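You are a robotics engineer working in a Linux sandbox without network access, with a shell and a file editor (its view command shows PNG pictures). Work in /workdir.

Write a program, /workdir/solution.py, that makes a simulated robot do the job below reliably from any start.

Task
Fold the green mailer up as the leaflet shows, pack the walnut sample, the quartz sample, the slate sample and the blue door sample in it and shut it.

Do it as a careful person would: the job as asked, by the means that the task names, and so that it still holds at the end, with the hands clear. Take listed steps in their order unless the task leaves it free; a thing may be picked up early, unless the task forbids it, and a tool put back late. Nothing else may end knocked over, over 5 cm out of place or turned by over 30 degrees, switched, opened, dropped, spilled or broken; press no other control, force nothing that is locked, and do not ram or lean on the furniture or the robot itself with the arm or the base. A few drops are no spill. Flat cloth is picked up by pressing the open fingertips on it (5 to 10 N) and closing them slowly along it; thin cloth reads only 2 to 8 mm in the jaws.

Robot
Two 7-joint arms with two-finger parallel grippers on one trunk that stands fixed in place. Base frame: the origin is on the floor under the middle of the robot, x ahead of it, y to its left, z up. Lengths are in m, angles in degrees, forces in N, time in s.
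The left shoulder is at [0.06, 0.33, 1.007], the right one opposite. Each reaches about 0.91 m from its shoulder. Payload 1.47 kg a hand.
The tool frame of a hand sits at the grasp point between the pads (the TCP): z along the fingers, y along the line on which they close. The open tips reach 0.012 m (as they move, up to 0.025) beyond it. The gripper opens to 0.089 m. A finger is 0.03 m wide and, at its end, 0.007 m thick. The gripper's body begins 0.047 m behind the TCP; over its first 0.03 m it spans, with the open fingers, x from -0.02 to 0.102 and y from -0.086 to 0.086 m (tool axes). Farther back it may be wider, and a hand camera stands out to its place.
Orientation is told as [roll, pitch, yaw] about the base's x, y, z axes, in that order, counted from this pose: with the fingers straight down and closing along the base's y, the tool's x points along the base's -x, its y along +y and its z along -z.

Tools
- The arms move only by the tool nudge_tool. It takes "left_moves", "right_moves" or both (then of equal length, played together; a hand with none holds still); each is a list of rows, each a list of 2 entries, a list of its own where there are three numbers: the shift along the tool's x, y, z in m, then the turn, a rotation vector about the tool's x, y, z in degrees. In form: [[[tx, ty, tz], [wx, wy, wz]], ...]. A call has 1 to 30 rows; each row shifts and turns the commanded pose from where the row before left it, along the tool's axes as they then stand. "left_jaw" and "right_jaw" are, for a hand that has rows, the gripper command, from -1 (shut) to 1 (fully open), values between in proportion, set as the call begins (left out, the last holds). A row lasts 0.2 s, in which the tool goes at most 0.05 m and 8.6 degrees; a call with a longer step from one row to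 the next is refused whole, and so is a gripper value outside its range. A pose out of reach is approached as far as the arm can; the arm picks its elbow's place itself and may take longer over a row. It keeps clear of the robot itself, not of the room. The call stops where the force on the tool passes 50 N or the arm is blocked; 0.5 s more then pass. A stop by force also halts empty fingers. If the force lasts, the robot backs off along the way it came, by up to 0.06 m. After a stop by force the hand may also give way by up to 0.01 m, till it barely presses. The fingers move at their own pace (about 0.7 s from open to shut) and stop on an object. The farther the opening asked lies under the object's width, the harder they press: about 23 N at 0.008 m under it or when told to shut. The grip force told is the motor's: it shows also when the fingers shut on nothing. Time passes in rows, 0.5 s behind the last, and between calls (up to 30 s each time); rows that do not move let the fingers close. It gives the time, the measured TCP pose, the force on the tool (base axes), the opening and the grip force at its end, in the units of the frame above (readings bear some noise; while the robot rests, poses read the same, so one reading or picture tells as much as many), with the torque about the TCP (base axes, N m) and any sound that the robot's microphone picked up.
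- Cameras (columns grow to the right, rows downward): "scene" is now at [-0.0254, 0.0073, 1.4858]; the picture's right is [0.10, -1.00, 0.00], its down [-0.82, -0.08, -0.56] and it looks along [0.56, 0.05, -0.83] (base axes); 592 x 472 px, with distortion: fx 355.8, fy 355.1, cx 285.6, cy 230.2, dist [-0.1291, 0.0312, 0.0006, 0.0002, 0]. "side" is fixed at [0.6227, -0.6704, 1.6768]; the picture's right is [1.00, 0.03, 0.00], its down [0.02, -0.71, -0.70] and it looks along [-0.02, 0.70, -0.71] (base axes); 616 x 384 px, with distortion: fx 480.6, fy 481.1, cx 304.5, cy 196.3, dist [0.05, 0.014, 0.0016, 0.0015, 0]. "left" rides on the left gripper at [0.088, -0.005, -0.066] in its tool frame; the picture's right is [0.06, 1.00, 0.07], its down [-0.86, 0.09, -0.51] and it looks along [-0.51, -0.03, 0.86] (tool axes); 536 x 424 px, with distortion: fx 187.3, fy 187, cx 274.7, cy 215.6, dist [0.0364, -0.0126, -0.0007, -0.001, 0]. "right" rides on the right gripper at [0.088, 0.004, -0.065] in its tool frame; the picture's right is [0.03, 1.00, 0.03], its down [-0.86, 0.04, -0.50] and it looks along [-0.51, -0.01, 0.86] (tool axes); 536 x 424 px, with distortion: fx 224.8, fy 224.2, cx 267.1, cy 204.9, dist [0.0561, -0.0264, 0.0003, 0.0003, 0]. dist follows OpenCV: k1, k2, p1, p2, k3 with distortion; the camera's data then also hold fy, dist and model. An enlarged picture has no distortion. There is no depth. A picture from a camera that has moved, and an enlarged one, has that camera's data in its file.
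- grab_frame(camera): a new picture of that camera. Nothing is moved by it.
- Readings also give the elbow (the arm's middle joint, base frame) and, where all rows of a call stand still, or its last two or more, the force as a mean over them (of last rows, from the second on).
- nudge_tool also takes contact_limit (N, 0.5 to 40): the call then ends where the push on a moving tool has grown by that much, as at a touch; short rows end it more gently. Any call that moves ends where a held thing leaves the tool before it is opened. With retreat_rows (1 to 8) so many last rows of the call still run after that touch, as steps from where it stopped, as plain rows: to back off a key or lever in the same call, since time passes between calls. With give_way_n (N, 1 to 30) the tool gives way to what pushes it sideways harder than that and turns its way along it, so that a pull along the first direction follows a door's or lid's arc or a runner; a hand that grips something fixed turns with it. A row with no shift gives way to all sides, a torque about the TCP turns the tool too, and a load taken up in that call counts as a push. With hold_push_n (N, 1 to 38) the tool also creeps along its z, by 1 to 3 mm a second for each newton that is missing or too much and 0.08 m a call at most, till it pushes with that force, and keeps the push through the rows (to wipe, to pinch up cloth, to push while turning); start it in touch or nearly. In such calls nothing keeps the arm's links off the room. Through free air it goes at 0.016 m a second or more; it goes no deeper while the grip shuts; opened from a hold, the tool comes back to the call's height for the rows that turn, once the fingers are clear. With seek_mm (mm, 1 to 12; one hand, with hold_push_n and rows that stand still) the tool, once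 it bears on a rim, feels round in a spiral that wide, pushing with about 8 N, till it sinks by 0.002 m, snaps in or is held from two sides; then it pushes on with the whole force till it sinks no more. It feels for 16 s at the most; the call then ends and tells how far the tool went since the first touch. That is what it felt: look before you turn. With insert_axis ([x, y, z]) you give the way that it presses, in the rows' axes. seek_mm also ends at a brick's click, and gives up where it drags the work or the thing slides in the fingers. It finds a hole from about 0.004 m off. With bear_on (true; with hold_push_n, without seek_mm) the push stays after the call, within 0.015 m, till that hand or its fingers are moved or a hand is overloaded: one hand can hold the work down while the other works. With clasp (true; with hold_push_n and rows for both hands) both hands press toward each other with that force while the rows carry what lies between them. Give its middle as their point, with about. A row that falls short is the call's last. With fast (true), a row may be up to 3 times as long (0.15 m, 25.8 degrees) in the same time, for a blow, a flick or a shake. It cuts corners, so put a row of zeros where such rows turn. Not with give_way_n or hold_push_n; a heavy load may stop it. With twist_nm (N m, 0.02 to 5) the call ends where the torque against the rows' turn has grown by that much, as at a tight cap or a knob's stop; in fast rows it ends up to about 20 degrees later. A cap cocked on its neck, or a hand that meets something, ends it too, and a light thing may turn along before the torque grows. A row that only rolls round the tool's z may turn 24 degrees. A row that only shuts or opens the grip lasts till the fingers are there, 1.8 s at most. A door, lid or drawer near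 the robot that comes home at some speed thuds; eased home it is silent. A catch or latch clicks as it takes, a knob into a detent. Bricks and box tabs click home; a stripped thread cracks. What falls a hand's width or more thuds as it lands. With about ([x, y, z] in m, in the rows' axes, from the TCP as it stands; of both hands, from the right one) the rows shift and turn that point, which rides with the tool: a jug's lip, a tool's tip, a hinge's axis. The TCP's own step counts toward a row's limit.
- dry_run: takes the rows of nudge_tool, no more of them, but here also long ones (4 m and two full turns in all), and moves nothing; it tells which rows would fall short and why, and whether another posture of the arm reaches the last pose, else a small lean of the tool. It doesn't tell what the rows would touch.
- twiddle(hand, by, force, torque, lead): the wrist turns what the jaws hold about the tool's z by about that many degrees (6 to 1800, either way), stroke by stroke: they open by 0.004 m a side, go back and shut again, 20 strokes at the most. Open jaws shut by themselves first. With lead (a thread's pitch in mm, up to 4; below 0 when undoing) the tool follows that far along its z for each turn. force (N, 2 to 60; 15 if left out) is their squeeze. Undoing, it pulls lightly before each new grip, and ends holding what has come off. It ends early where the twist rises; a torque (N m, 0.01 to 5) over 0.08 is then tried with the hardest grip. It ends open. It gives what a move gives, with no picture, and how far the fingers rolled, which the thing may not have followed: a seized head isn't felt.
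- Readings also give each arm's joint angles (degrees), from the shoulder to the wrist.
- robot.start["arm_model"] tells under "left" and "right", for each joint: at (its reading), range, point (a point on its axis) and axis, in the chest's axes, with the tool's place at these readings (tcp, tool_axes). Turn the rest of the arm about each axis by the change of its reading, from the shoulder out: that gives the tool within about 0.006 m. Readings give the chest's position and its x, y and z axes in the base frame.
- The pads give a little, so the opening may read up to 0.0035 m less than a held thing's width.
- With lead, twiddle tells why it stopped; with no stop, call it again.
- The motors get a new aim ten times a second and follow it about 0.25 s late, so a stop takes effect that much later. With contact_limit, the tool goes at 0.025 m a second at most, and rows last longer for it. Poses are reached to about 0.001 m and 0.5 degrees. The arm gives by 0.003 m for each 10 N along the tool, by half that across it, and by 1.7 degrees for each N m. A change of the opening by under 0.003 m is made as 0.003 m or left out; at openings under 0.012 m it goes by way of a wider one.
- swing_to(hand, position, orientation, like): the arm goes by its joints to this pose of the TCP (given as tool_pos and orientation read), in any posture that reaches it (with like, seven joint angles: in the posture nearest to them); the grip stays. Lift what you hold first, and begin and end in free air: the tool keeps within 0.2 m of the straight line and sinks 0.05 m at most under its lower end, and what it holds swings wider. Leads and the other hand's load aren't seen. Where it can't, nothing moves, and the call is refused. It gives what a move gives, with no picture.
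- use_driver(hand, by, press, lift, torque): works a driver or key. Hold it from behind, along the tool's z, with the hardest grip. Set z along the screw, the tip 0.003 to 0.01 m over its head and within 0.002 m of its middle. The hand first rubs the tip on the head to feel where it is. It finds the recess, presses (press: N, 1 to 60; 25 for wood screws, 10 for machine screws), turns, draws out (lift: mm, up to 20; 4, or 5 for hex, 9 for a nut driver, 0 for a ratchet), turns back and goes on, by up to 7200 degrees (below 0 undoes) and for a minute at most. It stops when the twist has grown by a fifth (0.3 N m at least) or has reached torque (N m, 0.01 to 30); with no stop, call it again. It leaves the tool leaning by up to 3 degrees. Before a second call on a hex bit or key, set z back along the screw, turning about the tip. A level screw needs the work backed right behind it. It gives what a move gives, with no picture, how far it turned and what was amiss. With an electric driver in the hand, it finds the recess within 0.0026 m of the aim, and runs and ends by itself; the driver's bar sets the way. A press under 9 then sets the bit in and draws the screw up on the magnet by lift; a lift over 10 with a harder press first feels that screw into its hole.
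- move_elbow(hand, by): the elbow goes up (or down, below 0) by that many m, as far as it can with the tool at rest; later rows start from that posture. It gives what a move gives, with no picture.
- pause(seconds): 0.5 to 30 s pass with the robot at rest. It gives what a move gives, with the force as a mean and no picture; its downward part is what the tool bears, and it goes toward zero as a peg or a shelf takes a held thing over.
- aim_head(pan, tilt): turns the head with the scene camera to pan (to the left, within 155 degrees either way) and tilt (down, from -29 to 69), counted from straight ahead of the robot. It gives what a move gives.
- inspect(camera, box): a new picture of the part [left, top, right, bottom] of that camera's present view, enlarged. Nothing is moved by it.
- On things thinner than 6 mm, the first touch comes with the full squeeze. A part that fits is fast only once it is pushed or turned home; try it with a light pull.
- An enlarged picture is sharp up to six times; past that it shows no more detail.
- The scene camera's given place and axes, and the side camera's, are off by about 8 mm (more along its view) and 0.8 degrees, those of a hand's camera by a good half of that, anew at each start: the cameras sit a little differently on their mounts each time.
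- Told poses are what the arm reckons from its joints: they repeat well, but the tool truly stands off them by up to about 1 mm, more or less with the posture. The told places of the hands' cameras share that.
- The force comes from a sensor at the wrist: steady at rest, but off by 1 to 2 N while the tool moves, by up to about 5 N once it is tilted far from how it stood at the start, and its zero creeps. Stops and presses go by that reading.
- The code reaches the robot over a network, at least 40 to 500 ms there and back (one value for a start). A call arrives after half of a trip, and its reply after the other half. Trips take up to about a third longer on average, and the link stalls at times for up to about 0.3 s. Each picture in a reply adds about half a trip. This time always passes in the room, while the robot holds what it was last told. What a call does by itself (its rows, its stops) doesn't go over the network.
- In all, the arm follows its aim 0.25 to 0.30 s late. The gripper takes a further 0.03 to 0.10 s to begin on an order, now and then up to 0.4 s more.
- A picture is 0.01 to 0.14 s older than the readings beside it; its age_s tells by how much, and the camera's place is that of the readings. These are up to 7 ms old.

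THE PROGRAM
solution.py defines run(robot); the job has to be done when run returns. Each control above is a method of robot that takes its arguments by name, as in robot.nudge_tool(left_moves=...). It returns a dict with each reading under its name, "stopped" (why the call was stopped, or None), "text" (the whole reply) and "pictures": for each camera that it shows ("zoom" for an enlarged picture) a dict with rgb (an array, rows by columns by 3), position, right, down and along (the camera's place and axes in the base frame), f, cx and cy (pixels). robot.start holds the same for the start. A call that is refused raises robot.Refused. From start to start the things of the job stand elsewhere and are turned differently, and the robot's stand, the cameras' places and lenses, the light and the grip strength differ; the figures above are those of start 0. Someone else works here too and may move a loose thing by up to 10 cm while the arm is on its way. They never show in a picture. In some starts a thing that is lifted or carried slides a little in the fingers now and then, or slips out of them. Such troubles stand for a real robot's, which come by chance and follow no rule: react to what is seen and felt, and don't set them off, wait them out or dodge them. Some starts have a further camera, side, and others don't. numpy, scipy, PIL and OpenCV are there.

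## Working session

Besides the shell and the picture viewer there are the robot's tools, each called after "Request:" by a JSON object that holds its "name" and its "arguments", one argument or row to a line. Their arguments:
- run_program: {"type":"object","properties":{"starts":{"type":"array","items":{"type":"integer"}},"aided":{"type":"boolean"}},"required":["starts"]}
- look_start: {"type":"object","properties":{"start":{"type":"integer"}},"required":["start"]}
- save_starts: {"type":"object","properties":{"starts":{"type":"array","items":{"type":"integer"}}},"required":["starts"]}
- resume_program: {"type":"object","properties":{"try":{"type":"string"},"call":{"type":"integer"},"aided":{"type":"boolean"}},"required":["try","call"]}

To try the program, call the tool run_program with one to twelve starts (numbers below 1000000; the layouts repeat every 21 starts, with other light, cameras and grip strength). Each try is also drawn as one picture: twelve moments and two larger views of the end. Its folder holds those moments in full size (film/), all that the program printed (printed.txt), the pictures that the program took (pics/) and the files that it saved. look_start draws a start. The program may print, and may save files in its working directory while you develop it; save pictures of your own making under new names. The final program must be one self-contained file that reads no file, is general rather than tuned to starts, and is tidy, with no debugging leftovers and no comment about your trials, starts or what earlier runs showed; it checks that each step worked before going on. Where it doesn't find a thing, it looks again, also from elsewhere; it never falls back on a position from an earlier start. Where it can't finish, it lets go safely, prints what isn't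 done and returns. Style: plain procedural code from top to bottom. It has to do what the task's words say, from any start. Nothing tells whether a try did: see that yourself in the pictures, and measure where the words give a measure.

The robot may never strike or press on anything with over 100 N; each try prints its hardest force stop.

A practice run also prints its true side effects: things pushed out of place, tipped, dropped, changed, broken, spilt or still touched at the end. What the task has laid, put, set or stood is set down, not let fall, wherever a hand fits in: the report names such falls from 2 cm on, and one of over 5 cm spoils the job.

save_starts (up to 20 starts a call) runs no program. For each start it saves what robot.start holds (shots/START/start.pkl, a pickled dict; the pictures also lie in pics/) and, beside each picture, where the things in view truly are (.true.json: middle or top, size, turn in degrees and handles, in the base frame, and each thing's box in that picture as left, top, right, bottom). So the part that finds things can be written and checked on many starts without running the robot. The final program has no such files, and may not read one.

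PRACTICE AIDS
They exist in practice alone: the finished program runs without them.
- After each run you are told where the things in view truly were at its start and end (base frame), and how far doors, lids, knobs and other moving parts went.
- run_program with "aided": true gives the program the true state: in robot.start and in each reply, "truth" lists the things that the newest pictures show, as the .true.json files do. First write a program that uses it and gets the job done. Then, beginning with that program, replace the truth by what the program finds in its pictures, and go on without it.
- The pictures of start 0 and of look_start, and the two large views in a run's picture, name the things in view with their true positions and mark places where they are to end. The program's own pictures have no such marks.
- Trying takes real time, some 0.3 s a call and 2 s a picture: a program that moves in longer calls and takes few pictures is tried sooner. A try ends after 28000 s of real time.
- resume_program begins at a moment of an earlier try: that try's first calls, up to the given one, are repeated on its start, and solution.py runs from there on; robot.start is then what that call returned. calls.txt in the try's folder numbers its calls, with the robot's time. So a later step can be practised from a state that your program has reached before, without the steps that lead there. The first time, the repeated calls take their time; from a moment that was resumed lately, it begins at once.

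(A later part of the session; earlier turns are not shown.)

```bash
cd /workdir; ./lg start10 | grep -v "sample scene"
```

```text
runs/043_start10
#5 locate 0.90 565,-91,722 -73.6 |-1.1,7.0,10.5,0.6
#10 locate 0.77 558,-89,732 -73.5 |2.5,12.6,0.8,0.5
#10 table edge 337 -7.5 ends -708,592 leaf 0.25 484,-70 -20
#15 park 586,-382,732 -57 right 24 0 40 611,-377,732 24.0
#19 sample right 0.76 607,-382 24.0 s -4,-1 1
#30 park 602,223,732 -33 left -45 0 40 617,243,732 -45.0
#34 sample left 0.86 610,234 -45.0 q 3,-4 0
#49 park 424,214,732 -32 left 318 0 60 630,347,732 318.0
#52 sample left 0.88 428,222 51.0 b 4,-4 -1
#68 locate 0.77 558,-89,732 -73.5 |2.5,12.7,0.8,0.5
#73 locate 0.87 464,-43,732 -73.9 |2.3,10.8,0.7,0.6
#89 calibrate 0.93 edge 348 -7.0 |-0.5,-0.1,0.7,0.3 -0.6,-1.8,-0.8,0.4,-0.2,-0.6 1.6,-4.6,-2.6,0.1,-0.2,0.3 0.3,2.8,1.3,-0.4,-0.2,-0.0
== raise the back wall 89 166.8
#94 locate 0.96 408,-18,731 -86.5 |-0.5,-0.2,1.1,-0.1
#99 locate 0.96 400,-13,731 -92.8 |-0.5,-0.3,1.1,-0.1
#104 locate 0.96 399,-11,731 -95.0 |-0.5,-0.4,1.1,-0.2
#106 seesaw l -124.5,228.1,19.5 e 0.5,-1.9,1.5 F 0.2,0.0,0.3 r 24.6,-90.7,1.0 e -0.4,-0.7,1.9 F -0.4,0.5,2.8 F=-2 |-0.7,-2.2,13.1,0.2 tilt 13
   q left -19,56,29,90,46,55,-128
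   q right 33,13,20,143,152,1,-3
#116 hold r -14.2,-12.9,9.5 e -3.5,2.9,9.8 F 0.2,0.6,21.8 |7.7,-7.7,1.1,-3.7
   q right 27,20,25,133,117,-3,28
#118 B l -67.8,28.8,182.7 e 0.2,-1.3,2.4 F 0.3,0.0,0.2 r -14.2,-12.9,9.5 e -3.5,2.9,9.8 F 0.3,0.8,21.7 |7.6,-7.8,1.1,-3.6
   q left -33,1,44,137,72,64,-133
#122 locate 0.96 390,-19,731 -98.3 B:0 |-0.6,-0.2,1.1,-0.2
== raise the back wall 122 246.6
#127 locate 0.96 397,-10,731 -97.9 |-0.5,0.2,1.1,-0.2
#129 seesaw l -124.6,228.2,19.3 e 0.4,-1.8,1.3 F 0.3,-0.1,0.2 r 25.1,-89.6,0.2 e 0.1,0.4,1.1 F -0.2,-0.1,2.7 F=-2 |-1.0,-2.1,12.1,0.7 tilt 13
   q left -8,56,17,85,54,63,-131
   q right -50,-27,113,152,120,22,55
#139 hold r -14.6,-10.7,9.9 e -4.1,3.5,7.4 F -2.8,4.2,21.5 B=7 lid=5 |7.8,-8.1,1.1,-3.0
   q right -67,-34,118,140,108,29,61
#141 B l -67.3,29.5,182.1 e 0.7,-0.5,1.9 F -2.2,1.0,-0.1 r -14.6,-10.8,9.9 e -4.0,3.4,7.4 F -2.6,3.9,21.8 B=92 lid=9 |7.8,-8.1,1.1,-3.0
   q left -14,3,25,135,70,66,-133
#145 locate 0.99 387,-18,731 -100.6 B:46 |-0.2,-0.5,1.1,-0.2
== fold the front wall 145 300.0
#152 hold l 15.7,15.1,9.3 e 2.3,5.5,11.2 F -0.5,-0.6,20.9 B=46 |0.0,-0.2,1.1,-0.3
   q left 22,22,21,132,46,19,77
#153 below l 15.7,15.2,9.3 e 2.3,5.5,11.2 F -0.5,-0.7,21.1 r 29.5,-109.7,-38.8 e -0.5,0.5,0.1 F -0.4,0.2,0.6 B=46 |0.0,-0.2,1.1,-0.3
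   q right -56,-30,130,153,22,6,157
#154 F75 l 15.7,15.3,9.3 e 2.3,5.6,11.2 F -0.9,-1.4,23.1 r 30.4,-73.4,36.7 e 0.4,-1.7,-1.4 F 0.5,-3.6,-1.7 B=46 F=77 |0.0,-0.2,1.1,-0.3
#156 F150 l 15.7,15.4,9.3 e 2.3,5.7,11.2 F -0.8,-0.9,22.5 r 29.4,-16.1,24.4 e -0.6,0.3,1.4 F 2.2,-2.3,9.7 B=46 F=154 Lfe=-57 Rfe=-57 |-0.0,0.0,1.1,-0.0
   q right -92,-9,143,152,44,4,111
#160 locate 0.92 387,-17,731 -100.6 F:89 B:46 Lfe=-29 Rfe=-29 |-0.6,-1.1,1.1,-0.3
== move the mailer onto the table 160 336.5
#163 pinch r 28.9,-51.6,35.2 e -1.1,-0.2,0.2 F 0.0,0.0,0.7 w2.9 B=45 F=90 Lfe=-29 Rfe=-29 |-1.1,-0.2,1.1,0.4
#169 locate 0.91 520,-17,731 -89.6 F:90 B:42 Lfe=-29 Rfe=-29 |-0.6,-0.5,1.1,-0.1
== fold the back wall 169 354.7
#176 hold r 124.0,-11.8,11.1 e -1.2,7.0,11.0 F -2.0,1.1,21.1 B=42 F=89 Rfe=-29 |-1.2,1.4,1.1,0.1
   q right -6,24,18,129,53,32,53
#178 B146 l -67.6,-86.3,117.1 e 0.4,0.1,0.0 F 0.9,0.8,1.5 r 124.0,-11.8,11.1 e -1.2,7.0,11.0 F -2.0,1.0,21.3 Lfe=-29 lid=12 Rfe=-29 |-1.1,1.0,1.1,0.6
   q left -62,22,84,143,60,29,-123
#180 B150 l 20.0,21.0,31.9 e -0.0,4.7,7.0 F -1.6,1.7,12.6 r 124.0,-11.9,11.1 e -1.2,6.9,11.0 F -1.9,1.2,20.8 B=146 F=89 Lbe=-22 Rbe=-22 Rfe=-29 |-1.2,1.2,1.1,0.1
   q left -1,42,35,103,5,37,-69
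#185 locate 0.91 521,-17,731 -89.4 F:89 B:84 lid:3 Lfe=-29 Rfe=-29 |-0.3,-0.6,1.1,-0.1
== fold the left ears 185 402.9
#188 pinch r 44.5,-51.1,36.2 e -0.5,0.3,1.2 F -0.8,0.5,1.3 w2.9 B=84 F=90 Lfe=-29 Rbe=-8 Rfe=-29 |-0.2,0.1,1.1,0.1
#191 left back ear l -77.3,22.9,11.6 e -0.5,-0.7,-1.4 F -0.2,-0.4,0.6 r 44.0,-49.7,35.4 e -1.0,1.7,7.4 F 0.7,-2.5,14.1 w3.2 B=83 F=90 Lbe=142 Lfe=-30 Rfe=-29 |-0.6,1.0,1.1,0.3
#194 left front ear l -79.3,-21.0,10.7 e -0.9,-0.3,-0.2 F -0.5,0.4,0.4 r 45.2,-48.0,35.1 e 0.2,3.4,7.1 F 1.8,-0.3,12.0 w2.9 B=81 F=90 Lbe=79 Lfe=146 Rfe=-29 |1.0,4.0,1.1,-0.3
#201 locate 0.95 521,-17,731 -89.2 F:90 B:80 lid:1 Lbe:79 Lfe:77 Lfe=82 Rfe=-29 |-0.5,-0.5,1.1,-0.2
== fold the right ears 201 445.7
#204 pinch l -45.0,-52.1,34.2 e 0.0,-0.7,-0.8 F 0.2,-0.0,0.4 w2.9 B=80 F=90 Lbe=79 Lfe=82 Rfe=-29 |-0.8,-0.1,1.1,0.1
#207 right back ear l -44.7,-50.3,33.5 e 0.3,1.1,5.5 F -2.0,-2.1,12.2 w3.2 r 75.7,23.3,14.0 e -1.2,-0.3,1.0 F -0.7,0.1,1.4 B=82 F=90 Lbe=79 Lfe=82 Rbe=140 Rfe=-29 |-0.8,1.3,1.1,0.4
#210 right front ear l -44.9,-49.5,33.0 e 0.1,1.9,5.0 F -1.9,-0.3,10.5 w2.9 r 77.5,-20.9,12.0 e -1.0,-0.2,1.0 F -0.2,0.8,1.2 B=80 F=90 Lbe=79 Lfe=82 Rbe=78 Rfe=146 |-1.0,2.7,1.1,0.4
#217 locate 0.99 521,-16,731 -88.8 F:90 B:82 lid:-1 Rbe:78 Rfe:83 Lfe=82 Rfe=82 |-0.4,-0.2,1.1,-0.0
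== lock the right side 217 487.1
#220 pinch l -44.5,-52.2,34.5 e 0.5,-0.8,-0.5 F 0.2,-0.2,0.4 w2.9 B=80 F=90 Lbe=79 Lfe=82 Rfe=82 |-0.5,-0.4,1.1,0.1
#224 straight B=85 F=90 Lbe=79 Lfe=82 Rfe=82 |0.0,0.5,1.1,-0.2
#226 under l -51.3,-52.2,42.3 e -0.2,-0.8,-0.6 F 0.5,-0.0,0.7 w2.9 r 206.0,-9.6,14.2 e -1.0,0.4,0.2 F -1.0,0.5,2.0 B=84 F=90 Lbe=79 Lfe=82 Lout=8 |-3.3,-0.5,16.1,0.2 tilt 8
#228 lift l -44.0,-50.7,33.2 e 1.0,0.7,7.2 F -2.2,-4.1,14.7 w3.2 r 69.0,-9.8,73.7 e -0.7,0.2,1.9 F 0.5,-0.0,2.3 F=90 Lbe=79 Lfe=82 Rbe=90 Rfe=90 Rin=13 Rout=90 Rtop=61 |-0.3,0.9,1.1,0.0
#229 top l -43.8,-50.6,32.9 e 1.2,0.8,6.9 F -1.8,-3.7,14.1 w3.2 r 67.5,-18.8,49.9 e -2.5,1.2,3.9 F -2.9,1.7,4.1 F=90 Lbe=79 Lfe=82 Rbe=89 Rfe=89 Rin=69 Rout=88 Rtop=74 |-0.3,0.9,1.1,0.0
#231 push l -37.7,-49.7,33.7 e 7.3,1.7,7.7 F 7.3,-0.2,10.8 w3.2 r 82.0,-21.3,20.7 e -7.0,-1.3,-0.5 F -10.1,0.0,-4.1 B=82 F=90 Lbe=79 Lfe=82 Rbe=90 Rfe=90 Rin=110 Rout=90 Rtop=70 |7.0,1.5,3.1,-0.7 tilt 1
#234 touch r 96.5,-9.7,63.3 e 0.0,0.0,0.0 F -0.4,0.0,0.7 F=89 Lbe=79 Lfe=82 Rbe=89 Rfe=90 Rin=104 Rout=90 Rtop=76 |2.6,2.3,1.1,-0.4
   [235 nudge_tool] heard: click
#235 press r 94.5,-8.1,61.4 e -2.1,1.6,14.1 F 2.7,-10.0,25.2 F=89 Lbe=79 Lfe=82 Rbe=91 Rfe=90 Rin=92 Rout=90 Rtop=88 |2.0,2.9,1.1,-0.0
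#241 locate 0.97 523,-19,731 -88.8 B:90 lid:-2 Router:89 Lfe=82 Rfe=89 Rin=91 Rout=90 Rtop=88 |-0.5,-0.5,1.1,-0.4
== lock the left side 241 551.6
#244 pinch r 45.3,-51.2,35.4 e 0.3,0.2,0.4 F -1.1,0.4,1.9 w2.9 B=88 F=90 Lfe=82 Rbe=89 Rfe=89 Rin=91 Rout=90 Rtop=88 |-0.6,0.5,1.1,0.0
#247 under l -202.9,-7.5,20.9 e 4.1,2.5,6.8 F -0.7,-0.1,0.4 r 51.6,-50.5,43.0 e 0.5,0.9,0.1 F -0.4,0.3,1.3 w2.9 B=88 F=90 Lout=3 Rbe=89 Rfe=89 Rin=91 Rout=90 Rtop=88 |2.2,0.9,16.1,-0.1 tilt 9
#249 lift l -65.9,-8.5,80.1 e 3.8,1.5,8.3 F -0.3,-0.8,2.0 r 44.4,-49.1,34.7 e -0.6,2.3,8.7 F 0.4,-3.5,17.7 w3.2 F=90 Lfe=90 Lin=13 Lout=90 Ltop=56 Rfe=89 Rin=91 Rout=90 Rtop=88 |-1.3,1.9,1.1,-0.0
#250 top l -65.9,-18.1,55.8 e 4.1,1.9,9.8 F 0.3,-0.3,5.3 r 44.3,-49.0,34.6 e -0.7,2.4,8.6 F 0.6,-3.2,17.5 w3.2 F=90 Lbe=90 Lfe=90 Lin=12 Lout=90 Ltop=99 Rfe=89 Rin=91 Rout=90 Rtop=88 |-1.3,2.2,1.1,0.3
#252 push l -74.8,-20.2,29.6 e 14.2,-0.2,8.4 F 13.5,-1.0,0.2 r 36.7,-48.8,34.5 e -8.3,2.6,8.5 F -10.8,1.1,13.6 w3.2 F=90 Lbe=89 Lfe=89 Lin=64 Lout=89 Ltop=97 Rfe=89 Rin=91 Rout=90 Rtop=88 |-9.8,1.6,2.1,1.4 tilt 1
#261 locate 0.89 525,-19,731 -88.7 B:90 lid:-2 Louter:30 Lfe=84 Lin=28 Lout=35 Ltop=45 Rfe=89 Rin=91 Rout=90 Rtop=88 |-0.5,-0.5,1.1,-0.2
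== lock the left side 261 603.8
#264 pinch r 44.3,-50.3,35.4 e -0.7,1.1,0.4 F -0.9,0.4,1.5 w2.9 B=88 F=90 Lfe=84 Rbe=89 Rfe=89 Rin=91 Rout=90 Rtop=88 |-0.5,1.2,1.1,-0.1
#267 lift l -101.2,-18.3,72.9 e 3.8,1.7,7.9 F -0.4,-0.3,0.4 r 43.7,-48.2,34.6 e -1.3,3.2,8.6 F -0.1,-2.5,17.2 w3.2 F=90 Lfe=88 Lin=34 Lout=70 Ltop=58 Rfe=89 Rin=91 Rout=90 Rtop=88 |-1.1,2.8,1.1,-0.5
#268 top l -66.2,-17.8,59.8 e 3.8,2.2,13.8 F -2.4,-4.3,12.1 r 43.6,-48.3,34.3 e -1.4,3.1,8.3 F -0.2,-1.4,15.7 w3.2 F=90 Lbe=93 Lfe=92 Lin=52 Lout=66 Ltop=64 Rfe=89 Rin=91 Rout=90 Rtop=88 |-1.1,3.3,1.1,-0.2
#270 push l -59.3,-14.7,51.4 e 29.7,5.3,30.2 F 25.1,-1.8,26.3 r 35.5,-47.8,34.2 e -9.5,3.6,8.2 F -13.6,4.3,9.4 w2.9 F=89 Lbe=100 Lfe=88 Lin=104 Lout=76 Ltop=17 Rfe=89 Rin=91 Rout=90 Rtop=88 |-9.4,4.3,1.1,0.2
   [271 nudge_tool] stopped in row 10 (left hand): the force on the tool passed its limit at 51 N (the readings are from after the stop)
HINDERED stopped in row 10 (left hand): the force on the tool passed its limit at 51 N (the readings are from after the stop)
#279 locate 0.91 529,-10,731 -88.4 F:90 B:92 lid:-2 Louter:51 Lfe:87 Lbe:-12 Router:89 Rfe:93 Rbe:75 |-0.1,-0.3,1.1,0.4
== lock the left side 279 653.0
#282 pinch r 44.4,-52.1,35.0 e -0.6,-0.7,0.0 F -0.8,0.5,1.9 w3.2 B=90 F=90 Lfe=86 Rbe=89 Rfe=89 Rin=91 Rout=90 Rtop=88 |-0.4,-0.6,1.1,0.2
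#285 lift l -105.1,-20.3,65.7 e -0.1,-0.3,0.7 F -0.0,-0.2,0.7 r 43.9,-49.9,34.7 e -1.1,1.5,8.7 F 0.8,-4.5,19.3 w3.2 F=91 Lfe=88 Lin=64 Lout=62 Ltop=46 Rfe=89 Rin=91 Rout=90 Rtop=88 |-0.7,0.8,1.1,0.1
#286 top l -69.1,-20.4,59.6 e 0.9,-0.4,13.6 F -5.5,-9.9,25.4 r 43.6,-50.0,34.1 e -1.4,1.4,8.1 F 0.1,-2.7,17.2 w3.2 F=91 Lbe=99 Lfe=99 Lin=90 Lout=62 Ltop=30 Rfe=89 Rin=91 Rout=90 Rtop=88 |-0.7,0.8,1.1,0.1
#288 push l -85.1,-21.9,21.2 e 3.9,-1.9,-0.0 F 6.6,-0.4,-2.4 r 41.4,-49.6,33.8 e -3.6,1.8,7.8 F -3.9,-0.9,15.0 w3.2 F=90 Lbe=86 Lfe=83 Lin=55 Lout=33 Ltop=31 Rfe=89 Rin=91 Rout=90 Rtop=88 |-3.5,1.6,1.1,0.7
#297 locate 0.86 529,-10,731 -88.2 B:92 lid:-2 Louter:38 Lfe=85 Lin=48 Lout=38 Ltop=30 Rfe=89 Rin=91 Rout=90 Rtop=88 |-0.2,-0.4,1.1,-0.0
Traceback (most recent call last):
  File "solution.py", line 1427, in run
    work(*step)
    ~~~~^^^^^^^
  File "solution.py", line 1403, in work
    raise Unfinished("could not " + what)
<run_path>.Unfinished: could not lock the left side
```

```bash
cd /workdir && cat mk.sh lg && wc -l dev/*.py
```

```text
#!/bin/bash
cd /workdir; f="dev/core.py dev/dbg.py"; for x in "$@"; do f="$f dev/$x.py"; done; cat $f > solution.py; python3 -m py_compile solution.py
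#!/bin/bash
# lg RUN_startK [from-pattern] [width]
cd /workdir; d=$(ls -d runs/*$1 | tail -1); echo $d; sed -n "/${2:-.}/,/${4:-DONE}/p" $d/log.txt | sed 's/np.float64//g; s/; the commanded pose is now the measured one//' | cut -c1-${3:-230}
    16 dev/cam.py
   133 dev/core.py
    76 dev/dbg.py
    33 dev/e1.py
    14 dev/e2.py
    32 dev/e3.py
    18 dev/e4.py
    23 dev/e5.py
   439 dev/fold.py
    25 dev/geo.py
   166 dev/job.py
   115 dev/lib0.py
    59 dev/main.py
    70 dev/model.py
    35 dev/off.py
   343 dev/prep.py
    15 dev/rect.py
   312 dev/see.py
    13 dev/survey.py
    17 dev/t1.py
    43 dev/x1.py
    17 dev/x10.py
    18 dev/x10e.py
    17 dev/x11.py
     5 dev/x12.py
     9 dev/x13.py
    10 dev/x14.py
     8 dev/x15.py
    37 dev/x16.py
    27 dev/x2.py
    33 dev/x3.py
    22 dev/x4.py
    31 dev/x5.py
    55 dev/x6.py
    24 dev/x7.py
    27 dev/x8.py
    25 dev/x9.py
     5 dev/y1.py
  2367 total
```

```bash
cd /workdir && cat dev/core.py dev/dbg.py dev/model.py
```

```text
import cv2
import numpy as np
from scipy import ndimage
from scipy.spatial.transform import Rotation

HANDS = ("left", "right")
SIDE = {"left": -1, "right": 1}
OTHER = {"left": "right", "right": "left"}
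DOWN = np.diag([-1.0, 1.0, -1.0])
UP = np.array([0.0, 0.0, 1.0])
TIP = 24.5
G = {}


class Unfinished(Exception):
    """The job can't go on."""


class Hindered(Exception):
    """A step met something unplanned and has to begin again."""


def unit(a):
    a = np.asarray(a, float)
    return a / np.linalg.norm(a)


def rot(axis, degrees):
    x, y, z = unit(axis)
    k = np.array([[0, -z, y], [z, 0, -x], [-y, x, 0]])
    a = np.radians(degrees)
    return np.eye(3) + np.sin(a) * k + (1 - np.cos(a)) * k @ k


def sin(degrees):
    return np.sin(np.radians(degrees))


def cos(degrees):
    return np.cos(np.radians(degrees))


def wrap(degrees, period=360):
    return (degrees + period / 2) % period - period / 2


def tool(heading, pitch=0.0, roll=0.0):
    """Fingers down, camera toward heading; the body leans toward the camera by pitch and to its left by roll."""
    return rot(UP, heading) @ rot([0, 1, 0], pitch) @ rot([1, 0, 0], -roll) @ np.diag([1.0, -1.0, -1.0])


def at(u, v, z, axes):
    """A fingertip pose given in the mailer's frame."""
    turn = rot(UP, G["yaw"])
    return G["origin"] + turn @ np.array([u, v, z], float), turn @ axes


def local(point):
    return rot(UP, -G["yaw"]) @ (point - G["origin"])


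def measured(hand):
    axes = Rotation.from_euler("xyz", G["reply"][hand + "_orientation"], degrees=True).as_matrix() @ DOWN
    return 1000 * np.array(G["reply"][hand + "_tool_pos"]) + TIP * axes[:, 2], axes


def force(hand):
    return np.array(G["reply"][hand + "_ft_force"], float)


def shifted(hand, by):
    point, axes = G["aim"][hand]
    return point + np.asarray(by, float), axes


def move(paths, step=35.0, turn=8.0, jaws=None, wait=0, **options):
    """Takes each hand's fingertip through its list of poses. True if the move was stopped."""
    paths = {h: p if isinstance(p, list) else [p] for h, p in paths.items()}
    poses = {h: [G["aim"][h]] for h in paths}
    for i in range(max(len(p) for p in paths.values())):
        legs = {}
        for h, path in paths.items():
            (a, first), (b, last) = poses[h][-1], path[min(i, len(path) - 1)]
            legs[h] = a, first, b - a, Rotation.from_matrix(first.T @ last).as_rotvec()
        rows = max(max(np.linalg.norm(d) / step, np.degrees(np.linalg.norm(w)) / turn) for _, _, d, w in legs.values())
        rows = max(1, int(np.ceil(rows - 1e-6)))
        for h, (a, first, d, w) in legs.items():
            poses[h] += [(a + d * k / rows, first @ Rotation.from_rotvec(w * k / rows).as_matrix()) for k in range(1, rows + 1)]
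    for h in poses:
        poses[h] += poses[h][-1:] * wait
    for begin in range(0, len(poses[h]) - 1, 30):
        args = dict(options)
        for h in poses:
            part = [(p - TIP * axes[:, 2], axes) for p, axes in poses[h][begin:begin + 31]]
            args[h + "_moves"] = [[(ra.T @ (b - a) / 1000).tolist(), Rotation.from_matrix(ra.T @ rb).as_rotvec(degrees=True).tolist()]
                                  for (a, ra), (b, rb) in zip(part, part[1:])]
            if jaws and h in jaws:
                args[h + "_jaw"] = float(np.clip(jaws[h] / 44.4 - 1, -1, 1))
            G["aim"][h] = poses[h][begin:begin + 31][-1]
        G["reply"] = G["robot"].nudge_tool(**args)
        if G["reply"]["stopped"]:
            for h in poses:
                G["aim"][h] = measured(h)
            return True
    return False


def go(paths, **options):
    """A move that nothing should stop."""
    if move(paths, **options):
        raise Hindered(G["reply"]["stopped"])


def opening(hand):
    return 1000 * G["reply"][hand + "_width"]


def pause(seconds):
    G["reply"] = G["robot"].pause(seconds=seconds)


def swing(hand, pose, like):
    point, axes = pose
    G["reply"] = G["robot"].swing_to(hand=hand, position=((point - TIP * axes[:, 2]) / 1000).tolist(), like=[float(q) for q in like],
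                                     orientation=Rotation.from_matrix(axes @ DOWN).as_euler("xyz", degrees=True).tolist())
    G["aim"][hand] = measured(hand) if G["reply"]["stopped"] else pose


def begin(robot):
    G.clear()
    G.update(robot=robot, reply=robot.start, lens={}, folds={}, origin=np.array([550.0, 0.0, 740.0]), yaw=-90.0)
    G["mount"] = {name: np.zeros(6) for name in ("scene", *HANDS)}
    G["aim"] = {h: measured(h) for h in HANDS}

# ---- debugging helpers
import pickle, traceback
np.set_printoptions(precision=1, suppress=True, linewidth=200)
LOG = open('log.txt', 'w')
SHORT = {'left ': 'L', 'right ': 'R', 'inner wall': 'in', 'wall top': 'top', 'outer wall': 'out', 'back ear': 'be', 'front ear': 'fe', 'lid wing': 'wg', 'back wall': 'B', 'front wall': 'F', 'tuck flap': 'T', 'wing':'wg','tuck':'T','back':'B','front':'F'}
def log(*a): print(*a, file=LOG, flush=True)
def short(k):
    for a, b in SHORT.items(): k = k.replace(a, b)
    return k
def truth():
    t = G['robot'].truth
    if isinstance(t, dict): t = t['things']
    return {x['name'].replace('green mailer ', ''): x for x in (t or [])}
PIV = {'left inner wall': (-163.1, 0), 'left wall top': (-156.1, 0), 'left outer wall': (-98.3, 0), 'right inner wall': (163.1, 0), 'right wall top': (156.1, 0), 'right outer wall': (98.3, 0), 'back wall': (0, 51.4), 'front wall': (0, -51.4), 'lid': (0, 109.5)}
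def truepose():
    T = truth(); m = T.get('green mailer')
    if not m: return None
    A = [(0, 0)]; B = [m['centre'][:2]]
    flat = all(abs(v['now']) < 3 for v in T.values() if 'now' in v)
    for k, p in PIV.items():
        if k in T and (flat or 'outer' in k or k in ('back wall', 'front wall')): A.append(p); B.append(T[k]['pivot'][:2])
    A = np.array(A, float); B = 1000 * np.array(B); a = A - A.mean(0); b = B - B.mean(0)
    y = np.degrees(np.arctan2((a[:, 0] * b[:, 1] - a[:, 1] * b[:, 0]).sum(), (a * b).sum())) if len(A) > 2 else m['yaw']
    y = m['yaw'] + np.clip(wrap(y - m['yaw']), -0.5, 0.5)
    c = B.mean(0) - rot(UP, y)[:2, :2] @ A.mean(0)
    return np.array([c[0], c[1], 1000 * m['centre'][2] - 1.5]), y, m['tilt']
def angles():
    o = [f"{short(k)}={v['now']:.0f}" for k, v in sorted(truth().items()) if 'now' in v and abs(v['now']) > 1.9 and not (G.get('quiet') and short(k)[-2:] in ('fe','be','in','ut','op','B','F') and 84 < v['now'] < 96)]
    t = truepose()
    if t: o.append(f"|{fmt(local(t[0]),1)},{wrap(t[1]-G['yaw']):.1f}" + (f" tilt {t[2]:g}" if t[2] else ''))
    return ' '.join(o)
def fmt(a, d=0): return ','.join(f'{x:.{d}f}' for x in a)
def truesamples(): return {n: t for n, t in truth().items() if n.endswith('sample') and 'goal' not in n and 'centre' in t}
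def state(): return {k: v for k, v in G.items() if k not in ('robot', 'reply', 'lens')} | {'lens': {n: slim(p) for n, p in G['lens'].items()}}
def slim(p): return {k: (v.astype(np.uint8) if k == 'rgb' else v) for k, v in p.items() if k not in ('green', 'tones')}
def keep(tag, pics):
    s = state(); s['lens'] = {n: dict(p, rgb=np.zeros(p['rgb'].shape[:2] + (0,))) for n, p in s['lens'].items()}
    pickle.dump(dict(G=s, pics=[slim(p) for p in pics], truth=truth()), open(f"{G['robot'].n:04d}_{tag}.pkl", 'wb'))
def note(tag, *a):
    o = [f"#{G['robot'].n}", tag]
    if tag == 'locate':
        keep(tag, [a[0]]); o += [f'{a[1]:.2f}', fmt(G['origin']), f"{G['yaw']:.1f}"] + [f"{short(c)}:{G['folds'][c]:.0f}" for c in a[2]] + [angles()]
    elif tag == 'sample':
        keep(tag, [a[0]]); o += [a[0]['name'], f'{a[1]:.2f}', fmt(a[2][:2]), a[3]]; S = truesamples()
        if S:
            n = min(S, key=lambda n: np.linalg.norm(1000 * np.array(S[n]['centre'][:2]) - a[2][:2])); o += [n[0], fmt(1000 * np.array(S[n]['centre'][:2]) - a[2][:2]), f"{wrap(S[n]['yaw']-a[3],180):.0f}"]
    elif tag == 'table':
        keep(tag, [a[0]]); o += [f"edge {G['edge']:.0f} {G['square']:.1f} ends {fmt(G['ends'])} leaf {a[1]:.2f} {fmt(table_place(G['leaflet'][0])[:2])} {G['leaflet'][1]:.0f}"]
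    elif tag == 'calibrate':
        keep(tag, a[0]); o += [f"{a[1]:.2f} edge {G['edge']:.0f} {G['square']:.1f}", angles()] + [fmt(m, 1) for m in G['mount'].values()]
    elif a and all(isinstance(h, str) and h in HANDS for h in a):
        for h in a:
            p, R = measured(h); Rm = rot(UP, -G['yaw'])
            o += [h[0], fmt(local(p), 1), 'e', fmt(Rm @ (p - G['aim'][h][0]), 1), 'F', fmt(Rm @ force(h), 1)]
            w = G['reply'][h + '_width'] * 1000
            if w > 1: o += [f'w{w:.1f}']
        o.append(angles())
    else: o += [fmt(x) if isinstance(x, np.ndarray) else ' '.join(f'{y:.0f}' if isinstance(y, float) else str(y) for y in x) if isinstance(x, tuple) else f'{x:.1f}' if isinstance(x, float) else x for x in a] + ([] if a else [angles()])
    log(*o)
class Spy:
    def __init__(s, robot, n=0): s.r = robot; s.start = robot.start; s.Refused = robot.Refused; s.n = n; s.truth = robot.start.get('truth')
    def __getattr__(s, k):
        f = getattr(s.r, k)
        def g(**kw):
            s.n += 1
            try: r = f(**kw)
            except s.Refused as e: log(f'   [{s.n} {k}] REFUSED', str(e)[:200]); raise
            s.truth = r.get('truth') or s.truth
            warn = [l[:170] for l in r['text'].split('\n') if not l.startswith(('time_s', 'left_', 'right_', 'chest', 'head', 'left joints', 'right joints')) and 'times;' not in l and 'as was asked' not in l and not l.startswith('stops so far') and l.strip()]
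            if warn and k not in ('inspect', 'grab_frame'): log(f'   [{s.n} {k}]', *warn)
            return r
        return g
def restore(robot, file, n):
    begin(Spy(robot, n)); s = pickle.load(open(file, 'rb'))['G']; G.update(s)
def J(h): log('   q', h, fmt(G['reply'][h + '_joint angles']))


def mirrored(points):
    return points + [(-u, v) for u, v in points[::-1]]


CARD = 3.0
# Panel: parent, a point of its crease, the way it folds, and its outline on the flat blank.
PANELS = {
    "base": (None, None, None, mirrored([(98.3, -51.4), (98.3, 51.4)])),
    "front": ("base", (0, -51.4), (-1, 0), mirrored([(4, -98), (9, -102), (11, -108.5), (95, -108.5), (95, -51.4)])),
    "back": ("base", (0, 51.4), (1, 0), mirrored([(95, 51.4), (95, 109.5)])),
    "lid": ("back", (0, 109.5), (1, 0), mirrored([(87, 109.5), (87, 209.2)])),
    "tuck": ("lid", (0, 209.2), (1, 0), mirrored([(81, 209.2), (81, 238.5), (78, 249.5), (70, 257.5), (59, 260.5)])),
}
for name, s in SIDE.items():
    for part, parent, u, outline in (
            (" outer", "base", 98.3, [(98.3, -53), (156.1, -53), (156.1, 53), (98.3, 53)]),
            (" top", name + " outer", 156.1, [(156.1, -49.3), (163.1, -49.3), (163.1, 49.3), (156.1, 49.3)]),
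            (" inner", name + " top", 163.1, [(163.1, -49.3), (219.4, -46), (219.4, 46), (163.1, 49.3)]),
            (" front ear", "front", 95, [(95, -107.5), (116, -106), (140, -92), (140, -59), (136, -55), (95, -55)]),
            (" back ear", "back", 95, [(95, 55), (136, 55), (140, 59), (140, 92), (116, 106), (95, 107.5)]),
            (" wing", "lid", 87, [(87, 112.5), (95, 114), (105, 121), (115, 129), (125, 140), (136, 155), (136, 185), (87, 202)])):
        PANELS[name + part] = parent, (s * u, 0), (0, -s), [(s * a, b) for a, b in outline[::s]]


def panel_pose(name, folds):
    """Rotation and shift that take a panel from the flat blank to where the given folds put it."""
    parent, point, axis, _ = PANELS[name]
    if parent is None:
        return np.eye(3), np.zeros(3)
    outer, shift = panel_pose(parent, folds)
    turn, point = rot([*axis, 0], folds.get(name, 0)), np.array([*point, CARD / 2])
    return outer @ turn, shift + outer @ (point - turn @ point)


def within(outline, points):
    inside = np.zeros(points.shape[:-1], bool)
    x, y = points[..., 0], points[..., 1]
    for (a, b), (c, d) in zip(outline, outline[1:] + outline[:1]):
        if b != d:
            inside ^= ((b > y) != (d > y)) & (x < a + (y - b) * (c - a) / (d - b))
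    return inside


FINGERS = np.array([(x, s * np.interp(d, [0, 2, 7, 8, 40, 49, 56], [4.8, 6.4, 6.8, 13, 13, 21.5, 33]), -d)
                    for d in range(57) for x in (-15, -7, 0, 7, 15) for s in (-1, 0, 1)])


def against(name, folds, u, v, axes, gap=0.0, inner=False):
    """The pose at which the shut fingers, their tip level with (u, v) of the blank, touch a panel's outer or inner face."""
    turn, shift = panel_pose(name, folds)
    points = FINGERS @ (turn.T @ axes).T + [u, v, 0]
    depths = points[within(PANELS[name][3], points), 2]
    depth = CARD + gap - depths.min() if inner else -gap - depths.max()
    return at(*(turn @ [u, v, depth] + shift), axes)


def lowest(axes):
    """How far the shut fingers reach below their tip's middle."""
    return -(FINGERS @ axes[2]).min()


SAMPLE = (60, 40, 16)
TABLE_WIDTH = 1300
LEAFLET_WIDTH, LEAFLET_LEAN = 412, 30
MIDDLE = (0, 35)
ON_EDGE = (60, 16, 40)
CLEAR = 0.35
FOLLOWS = 0.83
```

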